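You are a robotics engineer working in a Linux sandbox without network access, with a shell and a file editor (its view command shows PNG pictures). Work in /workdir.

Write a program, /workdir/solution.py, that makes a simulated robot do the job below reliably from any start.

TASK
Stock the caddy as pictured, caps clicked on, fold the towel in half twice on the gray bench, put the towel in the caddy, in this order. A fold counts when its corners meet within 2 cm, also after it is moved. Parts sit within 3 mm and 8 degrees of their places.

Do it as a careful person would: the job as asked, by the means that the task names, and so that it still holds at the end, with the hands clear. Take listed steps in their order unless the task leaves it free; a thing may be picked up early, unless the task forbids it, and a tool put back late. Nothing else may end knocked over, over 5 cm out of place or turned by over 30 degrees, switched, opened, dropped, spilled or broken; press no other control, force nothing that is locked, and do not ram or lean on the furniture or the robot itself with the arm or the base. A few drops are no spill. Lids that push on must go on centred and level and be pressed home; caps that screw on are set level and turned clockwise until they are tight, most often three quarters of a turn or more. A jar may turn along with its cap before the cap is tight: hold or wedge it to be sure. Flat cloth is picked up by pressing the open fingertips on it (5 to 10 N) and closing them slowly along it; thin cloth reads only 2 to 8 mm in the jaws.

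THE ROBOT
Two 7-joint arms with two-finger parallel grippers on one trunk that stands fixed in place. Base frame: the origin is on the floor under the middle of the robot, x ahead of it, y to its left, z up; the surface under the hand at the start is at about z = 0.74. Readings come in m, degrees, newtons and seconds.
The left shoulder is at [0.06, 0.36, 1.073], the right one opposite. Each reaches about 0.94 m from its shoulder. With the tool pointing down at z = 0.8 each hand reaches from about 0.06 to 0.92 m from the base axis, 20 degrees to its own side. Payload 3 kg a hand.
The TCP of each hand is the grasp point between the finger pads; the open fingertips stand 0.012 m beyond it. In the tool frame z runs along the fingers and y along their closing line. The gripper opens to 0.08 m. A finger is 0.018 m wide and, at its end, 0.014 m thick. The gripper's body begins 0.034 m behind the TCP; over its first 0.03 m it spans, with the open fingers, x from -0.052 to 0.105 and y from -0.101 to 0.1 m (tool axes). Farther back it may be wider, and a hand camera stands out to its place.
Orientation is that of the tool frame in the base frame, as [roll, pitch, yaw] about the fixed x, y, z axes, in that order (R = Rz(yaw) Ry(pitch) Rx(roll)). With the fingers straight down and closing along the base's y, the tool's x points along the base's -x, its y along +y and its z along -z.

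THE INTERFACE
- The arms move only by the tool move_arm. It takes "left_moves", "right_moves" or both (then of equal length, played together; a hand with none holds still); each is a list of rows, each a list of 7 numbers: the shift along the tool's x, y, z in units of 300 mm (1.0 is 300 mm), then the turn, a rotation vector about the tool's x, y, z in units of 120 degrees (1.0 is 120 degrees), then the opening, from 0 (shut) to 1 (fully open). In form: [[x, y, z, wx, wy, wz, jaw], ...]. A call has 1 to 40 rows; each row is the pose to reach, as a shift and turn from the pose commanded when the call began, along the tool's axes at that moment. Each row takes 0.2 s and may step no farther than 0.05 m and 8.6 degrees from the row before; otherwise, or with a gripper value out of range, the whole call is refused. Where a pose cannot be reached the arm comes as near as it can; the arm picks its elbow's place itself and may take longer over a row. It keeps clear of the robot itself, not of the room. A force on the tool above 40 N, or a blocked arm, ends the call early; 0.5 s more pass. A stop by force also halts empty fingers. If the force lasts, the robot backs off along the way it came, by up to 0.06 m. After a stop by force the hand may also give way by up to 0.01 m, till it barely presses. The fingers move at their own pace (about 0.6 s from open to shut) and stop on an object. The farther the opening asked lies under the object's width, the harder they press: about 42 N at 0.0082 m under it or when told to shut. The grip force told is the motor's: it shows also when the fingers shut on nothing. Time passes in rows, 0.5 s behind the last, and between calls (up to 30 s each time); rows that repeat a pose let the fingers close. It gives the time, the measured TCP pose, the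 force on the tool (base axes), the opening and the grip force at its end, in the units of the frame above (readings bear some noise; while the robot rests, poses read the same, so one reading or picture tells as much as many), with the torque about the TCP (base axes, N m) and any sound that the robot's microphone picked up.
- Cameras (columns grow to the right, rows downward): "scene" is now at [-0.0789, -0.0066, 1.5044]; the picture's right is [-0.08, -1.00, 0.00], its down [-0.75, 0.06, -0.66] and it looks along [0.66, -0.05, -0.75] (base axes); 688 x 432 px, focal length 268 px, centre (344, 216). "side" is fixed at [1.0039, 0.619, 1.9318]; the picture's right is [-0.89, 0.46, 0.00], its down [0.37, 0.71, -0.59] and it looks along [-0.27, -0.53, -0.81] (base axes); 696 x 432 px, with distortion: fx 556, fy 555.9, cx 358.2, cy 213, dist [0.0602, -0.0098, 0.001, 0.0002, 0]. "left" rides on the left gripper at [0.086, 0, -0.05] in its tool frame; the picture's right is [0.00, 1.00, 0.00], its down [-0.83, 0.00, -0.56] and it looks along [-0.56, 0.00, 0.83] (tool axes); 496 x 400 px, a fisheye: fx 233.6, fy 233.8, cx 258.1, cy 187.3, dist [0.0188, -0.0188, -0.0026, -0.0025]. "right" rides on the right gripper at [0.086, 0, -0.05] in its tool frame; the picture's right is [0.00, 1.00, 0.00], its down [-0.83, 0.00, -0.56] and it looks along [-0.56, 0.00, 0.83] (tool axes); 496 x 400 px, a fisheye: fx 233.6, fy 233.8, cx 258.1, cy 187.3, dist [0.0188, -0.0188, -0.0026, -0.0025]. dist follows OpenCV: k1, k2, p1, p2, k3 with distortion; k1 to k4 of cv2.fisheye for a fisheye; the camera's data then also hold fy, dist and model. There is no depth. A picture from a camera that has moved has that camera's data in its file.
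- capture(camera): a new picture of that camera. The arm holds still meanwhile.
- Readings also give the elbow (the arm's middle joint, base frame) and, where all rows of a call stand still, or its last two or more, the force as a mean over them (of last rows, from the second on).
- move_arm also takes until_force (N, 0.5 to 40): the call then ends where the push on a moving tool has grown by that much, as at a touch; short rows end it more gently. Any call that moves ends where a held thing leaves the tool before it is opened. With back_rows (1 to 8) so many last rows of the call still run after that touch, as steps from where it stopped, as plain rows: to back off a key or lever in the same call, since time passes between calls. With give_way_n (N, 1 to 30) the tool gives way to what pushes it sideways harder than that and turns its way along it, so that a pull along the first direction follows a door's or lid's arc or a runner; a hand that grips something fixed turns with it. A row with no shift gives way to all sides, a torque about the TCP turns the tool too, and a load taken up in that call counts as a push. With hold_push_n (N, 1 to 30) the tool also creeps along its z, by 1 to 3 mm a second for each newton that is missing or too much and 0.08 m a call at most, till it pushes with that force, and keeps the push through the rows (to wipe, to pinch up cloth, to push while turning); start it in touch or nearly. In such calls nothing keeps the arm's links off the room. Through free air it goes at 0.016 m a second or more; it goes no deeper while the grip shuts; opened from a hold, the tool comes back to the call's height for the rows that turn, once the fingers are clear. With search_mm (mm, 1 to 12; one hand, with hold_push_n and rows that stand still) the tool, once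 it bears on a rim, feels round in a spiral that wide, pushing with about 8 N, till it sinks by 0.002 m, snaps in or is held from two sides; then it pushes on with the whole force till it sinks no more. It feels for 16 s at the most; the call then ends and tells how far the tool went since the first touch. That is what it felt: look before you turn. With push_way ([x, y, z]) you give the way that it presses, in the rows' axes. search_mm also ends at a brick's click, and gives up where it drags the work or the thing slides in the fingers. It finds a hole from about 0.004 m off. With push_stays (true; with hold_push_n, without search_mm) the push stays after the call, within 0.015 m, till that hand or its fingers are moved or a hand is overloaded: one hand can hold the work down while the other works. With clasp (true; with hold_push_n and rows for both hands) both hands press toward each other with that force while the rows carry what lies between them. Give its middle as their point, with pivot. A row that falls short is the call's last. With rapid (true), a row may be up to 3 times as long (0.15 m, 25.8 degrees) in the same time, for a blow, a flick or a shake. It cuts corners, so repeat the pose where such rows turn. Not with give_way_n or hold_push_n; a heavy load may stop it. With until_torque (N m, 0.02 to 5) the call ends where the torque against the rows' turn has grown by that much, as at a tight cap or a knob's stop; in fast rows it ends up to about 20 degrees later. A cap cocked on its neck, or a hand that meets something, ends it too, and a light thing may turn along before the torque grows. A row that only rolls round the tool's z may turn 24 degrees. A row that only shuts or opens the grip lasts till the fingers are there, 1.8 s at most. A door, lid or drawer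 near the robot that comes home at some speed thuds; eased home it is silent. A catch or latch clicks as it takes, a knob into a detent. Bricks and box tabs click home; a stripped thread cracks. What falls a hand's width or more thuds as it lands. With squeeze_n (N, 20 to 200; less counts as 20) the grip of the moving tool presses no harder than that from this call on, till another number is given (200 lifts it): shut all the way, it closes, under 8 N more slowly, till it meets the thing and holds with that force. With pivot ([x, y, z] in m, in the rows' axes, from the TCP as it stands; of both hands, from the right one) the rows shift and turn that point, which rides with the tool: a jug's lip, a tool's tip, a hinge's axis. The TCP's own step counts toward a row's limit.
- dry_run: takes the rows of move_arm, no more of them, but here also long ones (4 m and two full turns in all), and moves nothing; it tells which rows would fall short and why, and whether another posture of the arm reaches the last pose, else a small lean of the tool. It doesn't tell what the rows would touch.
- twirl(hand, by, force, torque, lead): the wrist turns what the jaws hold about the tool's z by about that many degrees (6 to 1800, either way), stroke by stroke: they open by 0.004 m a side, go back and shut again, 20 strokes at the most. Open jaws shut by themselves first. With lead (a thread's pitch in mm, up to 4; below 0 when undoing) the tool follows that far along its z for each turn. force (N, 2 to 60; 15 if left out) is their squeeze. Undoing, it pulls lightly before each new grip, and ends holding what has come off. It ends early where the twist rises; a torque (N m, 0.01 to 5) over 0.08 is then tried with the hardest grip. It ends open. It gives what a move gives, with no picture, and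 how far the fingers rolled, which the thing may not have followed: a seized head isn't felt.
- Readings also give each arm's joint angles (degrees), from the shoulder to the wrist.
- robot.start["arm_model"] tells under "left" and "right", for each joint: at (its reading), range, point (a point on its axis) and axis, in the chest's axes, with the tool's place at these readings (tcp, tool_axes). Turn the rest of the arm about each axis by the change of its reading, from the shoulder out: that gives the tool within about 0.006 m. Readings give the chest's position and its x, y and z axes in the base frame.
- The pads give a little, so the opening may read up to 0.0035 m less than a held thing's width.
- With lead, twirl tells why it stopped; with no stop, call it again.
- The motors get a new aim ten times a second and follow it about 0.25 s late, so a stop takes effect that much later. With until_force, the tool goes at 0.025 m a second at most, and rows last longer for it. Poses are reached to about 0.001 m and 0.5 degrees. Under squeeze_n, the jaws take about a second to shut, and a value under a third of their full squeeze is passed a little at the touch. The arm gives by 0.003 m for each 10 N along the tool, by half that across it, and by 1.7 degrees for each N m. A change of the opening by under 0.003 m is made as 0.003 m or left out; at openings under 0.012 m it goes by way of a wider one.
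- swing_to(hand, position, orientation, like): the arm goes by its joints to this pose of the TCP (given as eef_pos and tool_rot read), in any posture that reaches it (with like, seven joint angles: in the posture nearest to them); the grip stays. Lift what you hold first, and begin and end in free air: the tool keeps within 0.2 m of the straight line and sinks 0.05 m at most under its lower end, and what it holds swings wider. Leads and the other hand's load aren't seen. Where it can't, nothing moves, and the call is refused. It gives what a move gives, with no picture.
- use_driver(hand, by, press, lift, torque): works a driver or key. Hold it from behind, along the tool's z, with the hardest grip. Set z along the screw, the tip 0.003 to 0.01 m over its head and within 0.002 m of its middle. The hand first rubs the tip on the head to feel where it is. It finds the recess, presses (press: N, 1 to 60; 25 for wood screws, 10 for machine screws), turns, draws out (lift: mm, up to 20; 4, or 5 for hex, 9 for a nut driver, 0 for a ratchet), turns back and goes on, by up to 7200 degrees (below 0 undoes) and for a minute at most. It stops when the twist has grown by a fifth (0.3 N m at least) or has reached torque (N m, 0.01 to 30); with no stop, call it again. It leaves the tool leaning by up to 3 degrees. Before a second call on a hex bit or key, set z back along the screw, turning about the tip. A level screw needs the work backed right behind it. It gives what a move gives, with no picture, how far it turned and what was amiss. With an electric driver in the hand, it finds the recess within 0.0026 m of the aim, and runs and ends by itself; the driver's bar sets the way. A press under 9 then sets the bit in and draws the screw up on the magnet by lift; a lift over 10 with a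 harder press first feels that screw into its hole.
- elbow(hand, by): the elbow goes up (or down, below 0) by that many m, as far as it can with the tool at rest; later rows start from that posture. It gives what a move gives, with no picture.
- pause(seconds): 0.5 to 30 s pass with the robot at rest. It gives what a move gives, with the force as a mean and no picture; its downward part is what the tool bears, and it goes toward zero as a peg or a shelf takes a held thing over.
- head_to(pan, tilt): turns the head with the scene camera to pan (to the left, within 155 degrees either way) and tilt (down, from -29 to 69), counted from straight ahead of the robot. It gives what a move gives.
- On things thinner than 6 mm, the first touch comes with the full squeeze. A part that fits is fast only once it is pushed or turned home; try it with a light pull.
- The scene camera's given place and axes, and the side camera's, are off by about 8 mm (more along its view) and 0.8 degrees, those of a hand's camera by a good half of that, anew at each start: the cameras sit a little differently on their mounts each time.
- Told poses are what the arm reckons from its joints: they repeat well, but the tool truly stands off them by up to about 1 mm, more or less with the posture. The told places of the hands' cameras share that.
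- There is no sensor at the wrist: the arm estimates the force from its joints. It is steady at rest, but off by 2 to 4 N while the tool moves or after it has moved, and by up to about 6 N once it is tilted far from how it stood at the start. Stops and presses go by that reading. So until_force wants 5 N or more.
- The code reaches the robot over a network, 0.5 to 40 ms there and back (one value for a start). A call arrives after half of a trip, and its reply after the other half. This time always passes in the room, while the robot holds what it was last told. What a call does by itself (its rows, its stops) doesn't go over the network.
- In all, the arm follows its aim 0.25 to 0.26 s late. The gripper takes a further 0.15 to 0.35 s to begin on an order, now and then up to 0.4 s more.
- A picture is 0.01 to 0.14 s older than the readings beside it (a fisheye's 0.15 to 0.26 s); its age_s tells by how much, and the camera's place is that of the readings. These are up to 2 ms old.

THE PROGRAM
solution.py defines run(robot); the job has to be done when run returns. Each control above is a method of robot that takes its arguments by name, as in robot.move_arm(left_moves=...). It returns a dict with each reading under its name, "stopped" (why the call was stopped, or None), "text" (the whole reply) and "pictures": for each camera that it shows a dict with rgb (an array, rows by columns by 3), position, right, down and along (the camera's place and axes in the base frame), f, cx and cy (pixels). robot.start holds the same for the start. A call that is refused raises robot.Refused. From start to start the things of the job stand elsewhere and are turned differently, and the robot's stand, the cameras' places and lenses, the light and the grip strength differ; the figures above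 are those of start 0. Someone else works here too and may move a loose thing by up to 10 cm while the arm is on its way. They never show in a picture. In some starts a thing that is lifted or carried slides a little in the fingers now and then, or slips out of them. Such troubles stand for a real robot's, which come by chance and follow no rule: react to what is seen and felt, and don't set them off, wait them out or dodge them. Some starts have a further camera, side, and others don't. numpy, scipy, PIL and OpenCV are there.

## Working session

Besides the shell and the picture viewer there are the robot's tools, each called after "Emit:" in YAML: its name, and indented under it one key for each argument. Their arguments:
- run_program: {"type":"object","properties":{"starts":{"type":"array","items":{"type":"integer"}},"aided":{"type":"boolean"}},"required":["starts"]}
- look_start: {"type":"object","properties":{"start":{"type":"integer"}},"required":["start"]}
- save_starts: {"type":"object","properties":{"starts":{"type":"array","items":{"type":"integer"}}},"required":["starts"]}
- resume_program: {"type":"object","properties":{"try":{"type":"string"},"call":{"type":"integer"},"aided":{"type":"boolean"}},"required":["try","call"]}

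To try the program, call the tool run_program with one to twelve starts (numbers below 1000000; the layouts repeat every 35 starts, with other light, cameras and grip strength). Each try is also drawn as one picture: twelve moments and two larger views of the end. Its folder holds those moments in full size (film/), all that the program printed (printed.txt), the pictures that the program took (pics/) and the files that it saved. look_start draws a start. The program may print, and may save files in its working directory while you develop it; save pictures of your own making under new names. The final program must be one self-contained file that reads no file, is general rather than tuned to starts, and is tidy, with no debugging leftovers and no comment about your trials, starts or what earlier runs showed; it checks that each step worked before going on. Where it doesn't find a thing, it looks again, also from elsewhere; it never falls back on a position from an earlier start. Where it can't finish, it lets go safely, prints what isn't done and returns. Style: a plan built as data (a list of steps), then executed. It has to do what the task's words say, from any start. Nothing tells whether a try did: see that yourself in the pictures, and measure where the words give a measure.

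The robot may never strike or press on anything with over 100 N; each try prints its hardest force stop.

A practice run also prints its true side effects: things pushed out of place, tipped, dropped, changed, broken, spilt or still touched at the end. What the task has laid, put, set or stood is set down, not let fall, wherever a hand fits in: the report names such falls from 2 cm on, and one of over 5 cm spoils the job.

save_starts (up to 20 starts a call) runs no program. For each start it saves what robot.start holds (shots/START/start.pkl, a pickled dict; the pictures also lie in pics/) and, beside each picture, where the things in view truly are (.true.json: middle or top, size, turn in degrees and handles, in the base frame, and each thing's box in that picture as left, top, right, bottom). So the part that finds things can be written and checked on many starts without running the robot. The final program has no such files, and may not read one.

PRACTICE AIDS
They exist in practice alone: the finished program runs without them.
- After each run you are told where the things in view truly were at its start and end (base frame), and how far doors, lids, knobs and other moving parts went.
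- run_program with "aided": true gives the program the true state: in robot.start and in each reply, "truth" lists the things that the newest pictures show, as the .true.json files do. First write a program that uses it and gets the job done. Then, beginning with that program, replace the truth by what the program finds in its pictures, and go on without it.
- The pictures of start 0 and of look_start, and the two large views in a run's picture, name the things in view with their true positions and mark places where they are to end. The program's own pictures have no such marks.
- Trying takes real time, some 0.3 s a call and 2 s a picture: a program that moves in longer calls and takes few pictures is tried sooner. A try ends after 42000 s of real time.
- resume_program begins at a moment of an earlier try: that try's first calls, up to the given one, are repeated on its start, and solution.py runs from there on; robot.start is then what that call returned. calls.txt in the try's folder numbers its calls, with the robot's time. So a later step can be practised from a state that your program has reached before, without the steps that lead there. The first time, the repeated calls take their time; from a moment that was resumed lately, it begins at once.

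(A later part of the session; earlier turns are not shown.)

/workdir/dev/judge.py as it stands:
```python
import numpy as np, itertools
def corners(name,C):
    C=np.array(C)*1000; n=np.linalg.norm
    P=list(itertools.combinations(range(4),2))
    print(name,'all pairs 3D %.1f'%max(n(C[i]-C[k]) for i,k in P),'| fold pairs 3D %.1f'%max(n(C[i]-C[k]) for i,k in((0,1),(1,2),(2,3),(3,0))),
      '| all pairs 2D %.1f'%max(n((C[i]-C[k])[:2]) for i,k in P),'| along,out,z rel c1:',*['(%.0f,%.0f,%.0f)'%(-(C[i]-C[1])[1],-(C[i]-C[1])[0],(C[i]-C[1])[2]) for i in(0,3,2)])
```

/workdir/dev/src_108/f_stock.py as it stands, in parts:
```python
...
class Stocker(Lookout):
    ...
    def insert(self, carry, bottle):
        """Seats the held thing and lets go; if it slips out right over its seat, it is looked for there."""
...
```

Emit:
run_program:
  starts: [1266,1267,1269,1270,1271,1272,1273,1274,1275,1276,1277,1278]

```text
start 1266: the program ran to its end; ended at 778 s after 414 calls; force stops 0; side effects: none; picture: runs/108_start1266/film.png
truly, at the start (base frame, m): polish bottle middle [0.532, 0.162, 0.795], turned 10.0 degrees; cleaner bottle middle [0.602, 0.245, 0.758], turned -10.0 degrees; red buffing block middle [0.353, 0.044, 0.782], turned 90.0 degrees; blue buffing block middle [0.445, 0.093, 0.782], turned 37.0 degrees; black bottle cap middle [0.368, 0.193, 0.753], turned -4.0 degrees; black bottle cap middle [0.366, 0.103, 0.76], turned 134.0 degrees; towel middle [0.517, -0.22, 0.741], its own corners [[0.343, -0.041, 0.741], [0.342, -0.383, 0.741], [0.683, -0.393, 0.741], [0.684, -0.049, 0.741]], 100% lying open; gray bench top [0.697, -0.22, 0.74], turned 90.0 degrees; caddy top [0.531, -0.55, 0.746], turned -90.0 degrees; care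 goods board middle [0.471, 0.101, 0.746], turned -90.0 degrees; caddy middle [0.502, -0.55, 0.752], turned -90.0 degrees; care kit leaflet middle [0.86, -0.181, 0.873], turned -108.0 degrees; towel tub middle [0.765, 0.282, 0.77], turned -92.0 degrees
truly, at the end (base frame, m): polish bottle middle [0.38, -0.462, 0.789], turned -91.0 degrees; cleaner bottle middle [0.379, -0.52, 0.789], turned -90.0 degrees; red buffing block middle [0.38, -0.579, 0.776], turned 90.0 degrees; blue buffing block middle [0.379, -0.638, 0.776], turned 90.0 degrees; black bottle cap middle [0.379, -0.52, 0.83], turned 38.0 degrees; black bottle cap middle [0.38, -0.462, 0.83], turned 34.0 degrees; towel middle [0.53, -0.551, 0.751], its own corners [[0.452, -0.471, 0.758], [0.449, -0.474, 0.747], [0.45, -0.466, 0.748], [0.453, -0.466, 0.75]], 27% lying open; gray bench top [0.697, -0.22, 0.74], turned 90.0 degrees; caddy top [0.531, -0.55, 0.746], turned -90.0 degrees; caddy middle [0.502, -0.55, 0.752], turned -90.0 degrees
Done.

start 1267: the program ran to its end; ended at 742 s after 411 calls; force stops 0; side effects: none; picture: runs/108_start1267/film.png
truly, at the start (base frame, m): polish bottle middle [0.765, 0.229, 0.758], turned -84.0 degrees; cleaner bottle middle [0.506, 0.042, 0.759], turned -174.0 degrees; red buffing block middle [0.547, 0.278, 0.782], turned -12.0 degrees; blue buffing block middle [0.693, 0.15, 0.782], turned 30.0 degrees; black bottle cap middle [0.529, 0.202, 0.76], turned 133.0 degrees; black bottle cap middle [0.478, 0.324, 0.748], turned 108.0 degrees; towel middle [0.617, -0.121, 0.741], its own corners [[0.443, 0.059, 0.741], [0.442, -0.283, 0.741], [0.783, -0.293, 0.741], [0.784, 0.05, 0.741]], 100% lying open; gray bench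 top [0.797, -0.12, 0.74], turned 90.0 degrees; caddy top [0.631, -0.45, 0.746], turned -90.0 degrees; care goods board middle [0.583, 0.205, 0.746], turned -84.0 degrees; caddy middle [0.602, -0.45, 0.752], turned -90.0 degrees
truly, at the end (base frame, m): polish bottle middle [0.48, -0.361, 0.789], turned -90.0 degrees; cleaner bottle middle [0.479, -0.42, 0.789], turned -88.0 degrees; red buffing block middle [0.479, -0.48, 0.776], turned 89.0 degrees; blue buffing block middle [0.479, -0.538, 0.776], turned 90.0 degrees; black bottle cap middle [0.48, -0.361, 0.83], turned 100.0 degrees; black bottle cap middle [0.479, -0.42, 0.83], turned -175.0 degrees; towel middle [0.629, -0.452, 0.751], its own corners [[0.552, -0.37, 0.757], [0.557, -0.362, 0.747], [0.558, -0.358, 0.749], [0.56, -0.365, 0.751]], 27% lying open; gray bench top [0.797, -0.12, 0.74], turned 90.0 degrees; caddy top [0.631, -0.45, 0.746], turned -90.0 degrees; caddy middle [0.602, -0.45, 0.752], turned -90.0 degrees
Done.

start 1269: the program ran to its end; ended at 741 s after 396 calls; force stops 0; side effects: none; picture: runs/108_start1269/film.png
truly, at the start (base frame, m): polish bottle middle [0.606, -0.011, 0.759], turned -1.0 degrees; cleaner bottle middle [0.711, 0.123, 0.758], turned -91.0 degrees; red buffing block middle [0.507, 0.228, 0.782], turned -15.0 degrees; blue buffing block middle [0.506, 0.13, 0.782], turned 61.0 degrees; black bottle cap middle [0.408, 0.203, 0.76], turned -133.0 degrees; black bottle cap middle [0.463, 0.026, 0.748], turned 7.0 degrees; towel middle [0.567, -0.17, 0.741], its own corners [[0.393, 0.009, 0.741], [0.392, -0.333, 0.741], [0.733, -0.343, 0.741], [0.734, 0.001, 0.741]], 100% lying open; gray bench top [0.747, -0.17, 0.74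], turned 90.0 degrees; caddy top [0.581, -0.5, 0.746], turned -90.0 degrees; care goods board middle [0.527, 0.15, 0.746], turned -90.0 degrees; caddy middle [0.552, -0.5, 0.752], turned -90.0 degrees; towel tub middle [0.723, 0.331, 0.77], turned -84.0 degrees
truly, at the end (base frame, m): polish bottle middle [0.429, -0.411, 0.789], turned -91.0 degrees; cleaner bottle middle [0.429, -0.47, 0.789], turned -89.0 degrees; red buffing block middle [0.43, -0.529, 0.776], turned -90.0 degrees; blue buffing block middle [0.43, -0.588, 0.776], turned 90.0 degrees; black bottle cap middle [0.429, -0.411, 0.83], turned -143.0 degrees; black bottle cap middle [0.429, -0.47, 0.83], turned 121.0 degrees; towel middle [0.578, -0.504, 0.75], its own corners [[0.501, -0.42, 0.757], [0.498, -0.42, 0.747], [0.502, -0.417, 0.748], [0.507, -0.419, 0.752]], 26% lying open; gray bench top [0.747, -0.17, 0.74], turned 90.0 degrees; caddy top [0.581, -0.5, 0.746], turned -90.0 degrees; caddy middle [0.552, -0.5, 0.752], turned -90.0 degrees
Done.

start 1270: the program ran to its end; ended at 730 s after 388 calls; force stops 0; side effects: none; picture: runs/108_start1270/film.png
truly, at the start (base frame, m): polish bottle middle [0.719, 0.169, 0.758], turned -97.0 degrees; cleaner bottle middle [0.631, 0.105, 0.795], turned -117.0 degrees; red buffing block middle [0.561, 0.199, 0.782], turned 172.0 degrees; blue buffing block middle [0.485, 0.212, 0.782], turned -113.0 degrees; black bottle cap middle [0.426, 0.064, 0.748], turned -146.0 degrees; black bottle cap middle [0.364, 0.193, 0.748], turned -44.0 degrees; towel middle [0.567, -0.171, 0.741], its own corners [[0.393, 0.009, 0.741], [0.392, -0.333, 0.741], [0.733, -0.343, 0.741], [0.734, 0.0, 0.741]], 100% lying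 open; gray bench top [0.747, -0.17, 0.74], turned 90.0 degrees; caddy top [0.581, -0.5, 0.746], turned -90.0 degrees; care goods board middle [0.529, 0.15, 0.746], turned -94.0 degrees; caddy middle [0.552, -0.5, 0.752], turned -90.0 degrees; care kit leaflet middle [0.912, -0.139, 0.873], turned -85.0 degrees; towel tub middle [0.764, 0.345, 0.77], turned -85.0 degrees
truly, at the end (base frame, m): polish bottle middle [0.429, -0.412, 0.789], turned -88.0 degrees; cleaner bottle middle [0.43, -0.47, 0.789], turned -89.0 degrees; red buffing block middle [0.429, -0.53, 0.776], turned 90.0 degrees; blue buffing block middle [0.43, -0.588, 0.776], turned -90.0 degrees; black bottle cap middle [0.429, -0.412, 0.83], turned 180.0 degrees; black bottle cap middle [0.43, -0.47, 0.83], turned -109.0 degrees; towel middle [0.58, -0.505, 0.751], its own corners [[0.501, -0.428, 0.754], [0.503, -0.418, 0.747], [0.503, -0.415, 0.749], [0.509, -0.422, 0.751]], 26% lying open; gray bench top [0.747, -0.17, 0.74], turned 90.0 degrees; caddy top [0.581, -0.5, 0.746], turned -90.0 degrees; caddy middle [0.552, -0.5, 0.752], turned -90.0 degrees
Done.

start 1271: the program ran to its end; ended at 665 s after 363 calls; force stops 0; side effects: none; picture: runs/108_start1271/film.png
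truly, at the start (base frame, m): polish bottle middle [0.669, 0.039, 0.759], turned 180.0 degrees; cleaner bottle middle [0.639, 0.349, 0.758], turned 179.0 degrees; red buffing block middle [0.558, 0.27, 0.782], turned 86.0 degrees; blue buffing block middle [0.51, 0.202, 0.782], turned -157.0 degrees; black bottle cap middle [0.665, 0.165, 0.76], turned -170.0 degrees; black bottle cap middle [0.502, 0.125, 0.76], turned 39.0 degrees; towel middle [0.617, -0.121, 0.741], its own corners [[0.443, 0.059, 0.741], [0.442, -0.283, 0.741], [0.783, -0.293, 0.741], [0.784, 0.05, 0.741]], 100% lying open; gray bench top [0.797, -0.12, 0.74], turned 90.0 degrees; caddy top [0.631, -0.45, 0.746], turned -90.0 degrees; care goods board middle [0.577, 0.2, 0.746], turned -90.0 degrees; caddy middle [0.602, -0.45, 0.752], turned -90.0 degrees; towel tub middle [0.893, 0.363, 0.77], turned -77.0 degrees
truly, at the end (base frame, m): polish bottle middle [0.48, -0.362, 0.789], turned -89.0 degrees; cleaner bottle middle [0.479, -0.42, 0.789], turned -90.0 degrees; red buffing block middle [0.479, -0.48, 0.776], turned 90.0 degrees; blue buffing block middle [0.48, -0.538, 0.776], turned -90.0 degrees; black bottle cap middle [0.48, -0.362, 0.83], turned -136.0 degrees; black bottle cap middle [0.479, -0.42, 0.83], turned -6.0 degrees; towel middle [0.629, -0.453, 0.751], its own corners [[0.545, -0.375, 0.756], [0.549, -0.375, 0.747], [0.549, -0.37, 0.749], [0.548, -0.372, 0.751]], 27% lying open; gray bench top [0.797, -0.12, 0.74], turned 90.0 degrees; caddy top [0.631, -0.45, 0.746], turned -90.0 degrees; caddy middle [0.602, -0.45, 0.752], turned -90.0 degrees
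Done.

start 1272: the program ran to its end; ended at 903 s after 509 calls; force stops 1, the hardest at 40 N; side effects: none; picture: runs/108_start1272/film.png
truly, at the start (base frame, m): polish bottle middle [0.664, 0.086, 0.758], turned 93.0 degrees; cleaner bottle middle [0.537, 0.08, 0.795], turned -91.0 degrees; red buffing block middle [0.551, 0.181, 0.752], turned -173.0 degrees; blue buffing block middle [0.534, -0.059, 0.752], turned -153.0 degrees; black bottle cap middle [0.449, 0.06, 0.76], turned 0.0 degrees; black bottle cap middle [0.573, -0.017, 0.76], turned 101.0 degrees; towel middle [0.517, -0.27, 0.741], its own corners [[0.343, -0.091, 0.741], [0.342, -0.433, 0.741], [0.683, -0.443, 0.741], [0.684, -0.099, 0.741]], 100% lying open; gray bench top [0.697, -0.27, 0.74], turned 90.0 degrees; caddy top [0.531, -0.6, 0.746], turned -90.0 degrees; care goods board middle [0.474, 0.059, 0.746], turned -89.0 degrees; caddy middle [0.502, -0.6, 0.752], turned -90.0 degrees; towel tub middle [0.765, 0.184, 0.77], turned -94.0 degrees
truly, at the end (base frame, m): polish bottle middle [0.38, -0.512, 0.789], turned -91.0 degrees; cleaner bottle middle [0.38, -0.571, 0.789], turned -90.0 degrees; red buffing block middle [0.38, -0.629, 0.776], turned -90.0 degrees; blue buffing block middle [0.38, -0.688, 0.776], turned 90.0 degrees; black bottle cap middle [0.38, -0.571, 0.83], turned -79.0 degrees; black bottle cap middle [0.38, -0.512, 0.83], turned 120.0 degrees; towel middle [0.526, -0.602, 0.75], its own corners [[0.451, -0.522, 0.756], [0.444, -0.525, 0.747], [0.447, -0.516, 0.747], [0.45, -0.513, 0.75]], 27% lying open; gray bench top [0.697, -0.27, 0.74], turned 90.0 degrees; caddy top [0.531, -0.6, 0.746], turned -90.0 degrees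; caddy middle [0.502, -0.6, 0.752], turned -90.0 degrees
stock the red block: the red block is not in the grip
Done.

start 1273: the program ran to its end; ended at 767 s after 396 calls; force stops 0; side effects: none; picture: runs/108_start1273/film.png
truly, at the start (base frame, m): polish bottle middle [0.513, 0.22, 0.795], turned -97.0 degrees; cleaner bottle middle [0.474, 0.136, 0.795], turned 110.0 degrees; red buffing block middle [0.479, 0.306, 0.752], turned 144.0 degrees; blue buffing block middle [0.397, 0.137, 0.782], turned 156.0 degrees; black bottle cap middle [0.435, 0.202, 0.76], turned 160.0 degrees; black bottle cap middle [0.328, 0.145, 0.76], turned 169.0 degrees; towel middle [0.467, -0.12, 0.741], its own corners [[0.293, 0.059, 0.741], [0.292, -0.283, 0.741], [0.633, -0.293, 0.741], [0.634, 0.051, 0.741]], 100% lying open; gray bench top [0.647, -0.12, 0.74], turned 90.0 degrees; caddy top [0.481, -0.45, 0.746], turned -90.0 degrees; care goods board middle [0.428, 0.19, 0.746], turned -97.0 degrees; caddy middle [0.452, -0.45, 0.752], turned -90.0 degrees; towel tub middle [0.619, 0.384, 0.77], turned -98.0 degrees; care kit leaflet middle [0.791, -0.2, 0.873], turned -93.0 degrees
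truly, at the end (base frame, m): polish bottle middle [0.329, -0.361, 0.789], turned -91.0 degrees; cleaner bottle middle [0.329, -0.419, 0.789], turned -89.0 degrees; red buffing block middle [0.329, -0.479, 0.776], turned -90.0 degrees; blue buffing block middle [0.329, -0.538, 0.776], turned 90.0 degrees; black bottle cap middle [0.329, -0.419, 0.83], turned 52.0 degrees; black bottle cap middle [0.329, -0.361, 0.83], turned 150.0 degrees; towel middle [0.48, -0.455, 0.751], its own corners [[0.399, -0.379, 0.757], [0.4, -0.38, 0.747], [0.401, -0.372, 0.748], [0.404, -0.367, 0.75]], 27% lying open; gray bench top [0.647, -0.12, 0.74], turned 90.0 degrees; caddy top [0.481, -0.45, 0.746], turned -90.0 degrees; caddy middle [0.452, -0.45, 0.752], turned -90.0 degrees; towel tub middle [0.619, 0.384, 0.77], turned -98.0 degrees; care kit leaflet middle [0.791, -0.2, 0.873], turned -93.0 degrees; care goods board middle [0.428, 0.19, 0.746], turned -97.0 degrees
Done.

start 1274: the program ran to its end; ended at 707 s after 380 calls; force stops 0; side effects: none; picture: runs/108_start1274/film.png
truly, at the start (base frame, m): polish bottle middle [0.532, 0.217, 0.795], turned 83.0 degrees; cleaner bottle middle [0.62, 0.242, 0.795], turned -33.0 degrees; red buffing block middle [0.512, 0.166, 0.782], turned -172.0 degrees; blue buffing block middle [0.541, 0.098, 0.782], turned -124.0 degrees; black bottle cap middle [0.384, 0.226, 0.753], turned -98.0 degrees; black bottle cap middle [0.402, 0.147, 0.76], turned 61.0 degrees; towel middle [0.567, -0.17, 0.741], its own corners [[0.393, 0.009, 0.741], [0.392, -0.333, 0.741], [0.733, -0.343, 0.741], [0.734, 0.001, 0.741]], 100% lying open; gray bench top [0.747, -0.17, 0.74], turned 90.0 degrees; caddy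 top [0.581, -0.5, 0.746], turned -90.0 degrees; care goods board middle [0.52, 0.175, 0.746], turned -96.0 degrees; caddy middle [0.552, -0.5, 0.752], turned -90.0 degrees
truly, at the end (base frame, m): polish bottle middle [0.43, -0.413, 0.789], turned -88.0 degrees; cleaner bottle middle [0.43, -0.471, 0.789], turned -89.0 degrees; red buffing block middle [0.429, -0.531, 0.776], turned -90.0 degrees; blue buffing block middle [0.429, -0.589, 0.776], turned -90.0 degrees; black bottle cap middle [0.43, -0.471, 0.83], turned -129.0 degrees; black bottle cap middle [0.43, -0.413, 0.83], turned 40.0 degrees; towel middle [0.577, -0.504, 0.751], its own corners [[0.498, -0.428, 0.756], [0.497, -0.425, 0.747], [0.499, -0.418, 0.748], [0.5, -0.419, 0.751]], 27% lying open; gray bench top [0.747, -0.17, 0.74], turned 90.0 degrees; caddy top [0.581, -0.5, 0.746], turned -90.0 degrees; caddy middle [0.552, -0.5, 0.752], turned -90.0 degrees; care kit leaflet middle [0.889, -0.224, 0.873], turned -96.0 degrees
Done.

start 1275: the program ran to its end; ended at 887 s after 498 calls; force stops 0; side effects: none; picture: runs/108_start1275/film.png
truly, at the start (base frame, m): polish bottle middle [0.624, 0.138, 0.795], turned -124.0 degrees; cleaner bottle middle [0.495, 0.158, 0.795], turned 26.0 degrees; red buffing block middle [0.66, 0.25, 0.782], turned -178.0 degrees; blue buffing block middle [0.735, 0.159, 0.752], turned 38.0 degrees; black bottle cap middle [0.517, 0.272, 0.76], turned 113.0 degrees; black bottle cap middle [0.471, 0.221, 0.76], turned 92.0 degrees; towel middle [0.617, -0.121, 0.741], its own corners [[0.443, 0.059, 0.741], [0.442, -0.283, 0.741], [0.783, -0.293, 0.741], [0.784, 0.05, 0.741]], 100% lying open; gray bench top [0.797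, -0.12, 0.74], turned 90.0 degrees; caddy top [0.631, -0.45, 0.746], turned -90.0 degrees; care goods board middle [0.577, 0.219, 0.746], turned -94.0 degrees; caddy middle [0.602, -0.45, 0.752], turned -90.0 degrees
truly, at the end (base frame, m): polish bottle middle [0.48, -0.363, 0.789], turned -89.0 degrees; cleaner bottle middle [0.48, -0.42, 0.789], turned -90.0 degrees; red buffing block middle [0.48, -0.481, 0.776], turned -90.0 degrees; blue buffing block middle [0.48, -0.539, 0.776], turned 90.0 degrees; black bottle cap middle [0.48, -0.42, 0.83], turned 54.0 degrees; black bottle cap middle [0.48, -0.363, 0.83], turned 24.0 degrees; towel middle [0.627, -0.452, 0.75], its own corners [[0.552, -0.369, 0.757], [0.551, -0.365, 0.747], [0.555, -0.36, 0.748], [0.56, -0.367, 0.751]], 27% lying open; gray bench top [0.797, -0.12, 0.74], turned 90.0 degrees; caddy top [0.631, -0.45, 0.746], turned -90.0 degrees; caddy middle [0.602, -0.45, 0.752], turned -90.0 degrees
cap the polish bottle: the first cap is not in the grip
stock the blue block: something is in the way to the blue block
Done.

start 1276: the program ran to its end; ended at 787 s after 411 calls; force stops 0; side effects: none; picture: runs/108_start1276/film.png
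truly, at the start (base frame, m): polish bottle middle [0.585, 0.128, 0.795], turned -67.0 degrees; cleaner bottle middle [0.532, 0.054, 0.795], turned -122.0 degrees; red buffing block middle [0.656, 0.044, 0.752], turned 85.0 degrees; blue buffing block middle [0.528, 0.12, 0.782], turned 103.0 degrees; black bottle cap middle [0.348, 0.007, 0.748], turned -6.0 degrees; black bottle cap middle [0.369, 0.195, 0.753], turned 5.0 degrees; towel middle [0.517, -0.221, 0.741], its own corners [[0.343, -0.041, 0.741], [0.342, -0.383, 0.741], [0.683, -0.393, 0.741], [0.684, -0.05, 0.741]], 100% lying open; gray bench top [0.697, -0.22, 0.74], turned 90.0 degrees; caddy top [0.531, -0.55, 0.746], turned -90.0 degrees; caddy middle [0.502, -0.55, 0.752], turned -90.0 degrees; care goods board middle [0.478, 0.096, 0.746], turned -88.0 degrees; towel tub middle [0.585, 0.296, 0.77], turned -91.0 degrees; care kit leaflet middle [0.849, -0.322, 0.873], turned -100.0 degrees
truly, at the end (base frame, m): polish bottle middle [0.379, -0.462, 0.789], turned -89.0 degrees; cleaner bottle middle [0.379, -0.52, 0.789], turned -88.0 degrees; red buffing block middle [0.379, -0.581, 0.776], turned -90.0 degrees; blue buffing block middle [0.38, -0.638, 0.776], turned 90.0 degrees; black bottle cap middle [0.379, -0.52, 0.83], turned -24.0 degrees; black bottle cap middle [0.379, -0.462, 0.83], turned -40.0 degrees; towel middle [0.529, -0.552, 0.75], its own corners [[0.452, -0.467, 0.756], [0.448, -0.471, 0.747], [0.453, -0.468, 0.748], [0.461, -0.466, 0.751]], 26% lying open; gray bench top [0.697, -0.22, 0.74], turned 90.0 degrees; caddy top [0.531, -0.55, 0.746], turned -90.0 degrees; caddy middle [0.502, -0.55, 0.752], turned -90.0 degrees; towel tub middle [0.585, 0.296, 0.77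], turned -91.0 degrees; care kit leaflet middle [0.849, -0.322, 0.873], turned -100.0 degrees
Done.

start 1277: the program ran to its end; ended at 805 s after 433 calls; force stops 0; side effects: none; picture: runs/108_start1277/film.png
truly, at the start (base frame, m): polish bottle middle [0.59, 0.251, 0.795], turned 155.0 degrees; cleaner bottle middle [0.58, 0.124, 0.795], turned 169.0 degrees; red buffing block middle [0.431, 0.175, 0.782], turned -173.0 degrees; blue buffing block middle [0.512, 0.173, 0.782], turned -78.0 degrees; black bottle cap middle [0.389, 0.261, 0.76], turned 54.0 degrees; black bottle cap middle [0.39, 0.1, 0.753], turned -4.0 degrees; towel middle [0.517, -0.121, 0.741], its own corners [[0.343, 0.059, 0.741], [0.342, -0.283, 0.741], [0.683, -0.293, 0.741], [0.684, 0.05, 0.741]], 100% lying open; gray bench top [0.697, -0.12, 0.74], turned 90.0 degrees; caddy top [0.531, -0.45, 0.746], turned -90.0 degrees; caddy middle [0.502, -0.45, 0.752], turned -90.0 degrees; care goods board middle [0.477, 0.2, 0.746], turned -90.0 degrees; towel tub middle [0.646, 0.414, 0.77], turned -90.0 degrees; care kit leaflet middle [0.879, -0.062, 0.873], turned -81.0 degrees
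truly, at the end (base frame, m): polish bottle middle [0.379, -0.362, 0.789], turned -91.0 degrees; cleaner bottle middle [0.379, -0.42, 0.789], turned -90.0 degrees; red buffing block middle [0.379, -0.481, 0.776], turned 90.0 degrees; blue buffing block middle [0.379, -0.539, 0.776], turned -90.0 degrees; black bottle cap middle [0.379, -0.362, 0.83], turned -29.0 degrees; black bottle cap middle [0.379, -0.42, 0.83], turned -158.0 degrees; towel middle [0.528, -0.455, 0.75], its own corners [[0.45, -0.376, 0.755], [0.451, -0.368, 0.747], [0.455, -0.364, 0.748], [0.456, -0.371, 0.75]], 27% lying open; gray bench top [0.697, -0.12, 0.74], turned 90.0 degrees; caddy top [0.531, -0.45, 0.746], turned -90.0 degrees; caddy middle [0.502, -0.45, 0.752], turned -90.0 degrees; towel tub middle [0.646, 0.414, 0.77], turned -90.0 degrees; care goods board middle [0.477, 0.2, 0.746], turned -90.0 degrees
stock the polish bottle: the polish bottle is not in the grip
Done.

start 1278: the program ran to its end; ended at 882 s after 467 calls; force stops 0; side effects: none; picture: runs/108_start1278/film.png
truly, at the start (base frame, m): polish bottle middle [0.623, 0.257, 0.758], turned -90.0 degrees; cleaner bottle middle [0.372, 0.037, 0.759], turned -179.0 degrees; red buffing block middle [0.459, 0.216, 0.782], turned 16.0 degrees; blue buffing block middle [0.432, 0.277, 0.782], turned 131.0 degrees; black bottle cap middle [0.29, 0.211, 0.753], turned 88.0 degrees; black bottle cap middle [0.505, 0.168, 0.76], turned 138.0 degrees; towel middle [0.467, -0.12, 0.741], its own corners [[0.293, 0.059, 0.741], [0.292, -0.283, 0.741], [0.633, -0.293, 0.741], [0.634, 0.051, 0.741]], 100% lying open; gray bench top [0.647, -0.12, 0.74], turned 90.0 degrees; caddy top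 [0.481, -0.45, 0.746], turned -90.0 degrees; caddy middle [0.452, -0.45, 0.752], turned -90.0 degrees; care kit leaflet middle [0.834, -0.194, 0.873], turned -97.0 degrees; care goods board middle [0.427, 0.2, 0.746], turned -90.0 degrees; towel tub middle [0.653, 0.407, 0.77], turned -87.0 degrees
truly, at the end (base frame, m): polish bottle middle [0.329, -0.362, 0.789], turned -92.0 degrees; cleaner bottle middle [0.33, -0.42, 0.789], turned -90.0 degrees; red buffing block middle [0.329, -0.48, 0.776], turned -90.0 degrees; blue buffing block middle [0.329, -0.538, 0.776], turned 90.0 degrees; black bottle cap middle [0.33, -0.42, 0.83], turned -90.0 degrees; black bottle cap middle [0.329, -0.362, 0.83], turned -26.0 degrees; towel middle [0.478, -0.45, 0.75], its own corners [[0.399, -0.369, 0.754], [0.401, -0.364, 0.747], [0.405, -0.362, 0.748], [0.406, -0.365, 0.751]], 27% lying open; gray bench top [0.647, -0.12, 0.74], turned 90.0 degrees; caddy top [0.481, -0.45, 0.746], turned -90.0 degrees; caddy middle [0.452, -0.45, 0.752], turned -90.0 degrees; towel tub middle [0.653, 0.407, 0.77], turned -87.0 degrees; care goods board middle [0.427, 0.2, 0.746], turned -90.0 degrees
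Done.
```

```bash
cd /workdir && cat > /tmp/j108.py <<'E'
import sys; sys.path.insert(0,'dev')
from judge import corners
D={1266:[[0.452, -0.471, 0.758], [0.449, -0.474, 0.747], [0.45, -0.466, 0.748], [0.453, -0.466, 0.75]],
1267:[[0.552, -0.37, 0.757], [0.557, -0.362, 0.747], [0.558, -0.358, 0.749], [0.56, -0.365, 0.751]],
1269:[[0.501, -0.42, 0.757], [0.498, -0.42, 0.747], [0.502, -0.417, 0.748], [0.507, -0.419, 0.752]],
1270:[[0.501, -0.428, 0.754], [0.503, -0.418, 0.747], [0.503, -0.415, 0.749], [0.509, -0.422, 0.751]],
1271:[[0.545, -0.375, 0.756], [0.549, -0.375, 0.747], [0.549, -0.37, 0.749], [0.548, -0.372, 0.751]],
1272:[[0.451, -0.522, 0.756], [0.444, -0.525, 0.747], [0.447, -0.516, 0.747], [0.45, -0.513, 0.75]],
1273:[[0.399, -0.379, 0.757], [0.4, -0.38, 0.747], [0.401, -0.372, 0.748], [0.404, -0.367, 0.75]],
1274:[[0.498, -0.428, 0.756], [0.497, -0.425, 0.747], [0.499, -0.418, 0.748], [0.5, -0.419, 0.751]],
1275:[[0.552, -0.369, 0.757], [0.551, -0.365, 0.747], [0.555, -0.36, 0.748], [0.56, -0.367, 0.751]],
1276:[[0.452, -0.467, 0.756], [0.448, -0.471, 0.747], [0.453, -0.468, 0.748], [0.461, -0.466, 0.751]],
1277:[[0.45, -0.376, 0.755], [0.451, -0.368, 0.747], [0.455, -0.364, 0.748], [0.456, -0.371, 0.75]],
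1278:[[0.399, -0.369, 0.754], [0.401, -0.364, 0.747], [0.405, -0.362, 0.748], [0.406, -0.365, 0.751]]}
for k,v in D.items(): corners(k,v)
E
python /tmp/j108.py; grep -n -i "stop\|thud\|left the" runs/108_start1272/calls.txt | head -20; head -5 runs/108_start1272/calls.txt; ls runs/108_start1272
```

```text
1266 all pairs 3D 11.8 | fold pairs 3D 11.8 | all pairs 2D 8.9 | along,out,z rel c1: (-3,-3,11) (-8,-4,3) (-8,-1,1)
1267 all pairs 3D 15.6 | fold pairs 3D 13.7 | all pairs 2D 13.4 | along,out,z rel c1: (8,5,10) (3,-3,4) (-4,-1,2)
1269 all pairs 3D 10.4 | fold pairs 3D 10.4 | all pairs 2D 9.1 | along,out,z rel c1: (-0,-3,10) (-1,-9,5) (-3,-4,1)
1270 all pairs 3D 14.1 | fold pairs 3D 12.4 | all pairs 2D 13.2 | along,out,z rel c1: (10,2,7) (4,-6,4) (-3,-0,2)
1271 all pairs 3D 9.8 | fold pairs 3D 9.8 | all pairs 2D 6.4 | along,out,z rel c1: (-0,4,9) (-3,1,4) (-5,-0,2)
1272 all pairs 3D 13.7 | fold pairs 3D 11.8 | all pairs 2D 13.4 | along,out,z rel c1: (-3,-7,9) (-12,-6,3) (-9,-3,0)
1273 all pairs 3D 14.8 | fold pairs 3D 14.8 | all pairs 2D 13.6 | along,out,z rel c1: (-1,1,10) (-13,-4,3) (-8,-1,1)
1274 all pairs 3D 12.8 | fold pairs 3D 10.5 | all pairs 2D 10.0 | along,out,z rel c1: (3,-1,9) (-6,-3,4) (-7,-2,1)
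1275 all pairs 3D 13.1 | fold pairs 3D 10.8 | all pairs 2D 9.5 | along,out,z rel c1: (4,-1,10) (2,-9,4) (-5,-4,1)
1276 all pairs 3D 14.5 | fold pairs 3D 10.6 | all pairs 2D 13.9 | along,out,z rel c1: (-4,-4,9) (-5,-13,4) (-3,-5,1)
1277 all pairs 3D 14.8 | fold pairs 3D 11.4 | all pairs 2D 13.0 | along,out,z rel c1: (8,1,8) (3,-5,3) (-4,-4,1)
1278 all pairs 3D 11.0 | fold pairs 3D 8.8 | all pairs 2D 9.2 | along,out,z rel c1: (5,2,7) (1,-5,4) (-2,-4,1)
1 0.1 s capture
2 2.5 s move_arm
3 3.5 s pause
4 3.5 s capture
5 4.5 s pause
calls.txt
film
film.png
pics
printed.txt
solution.py
```

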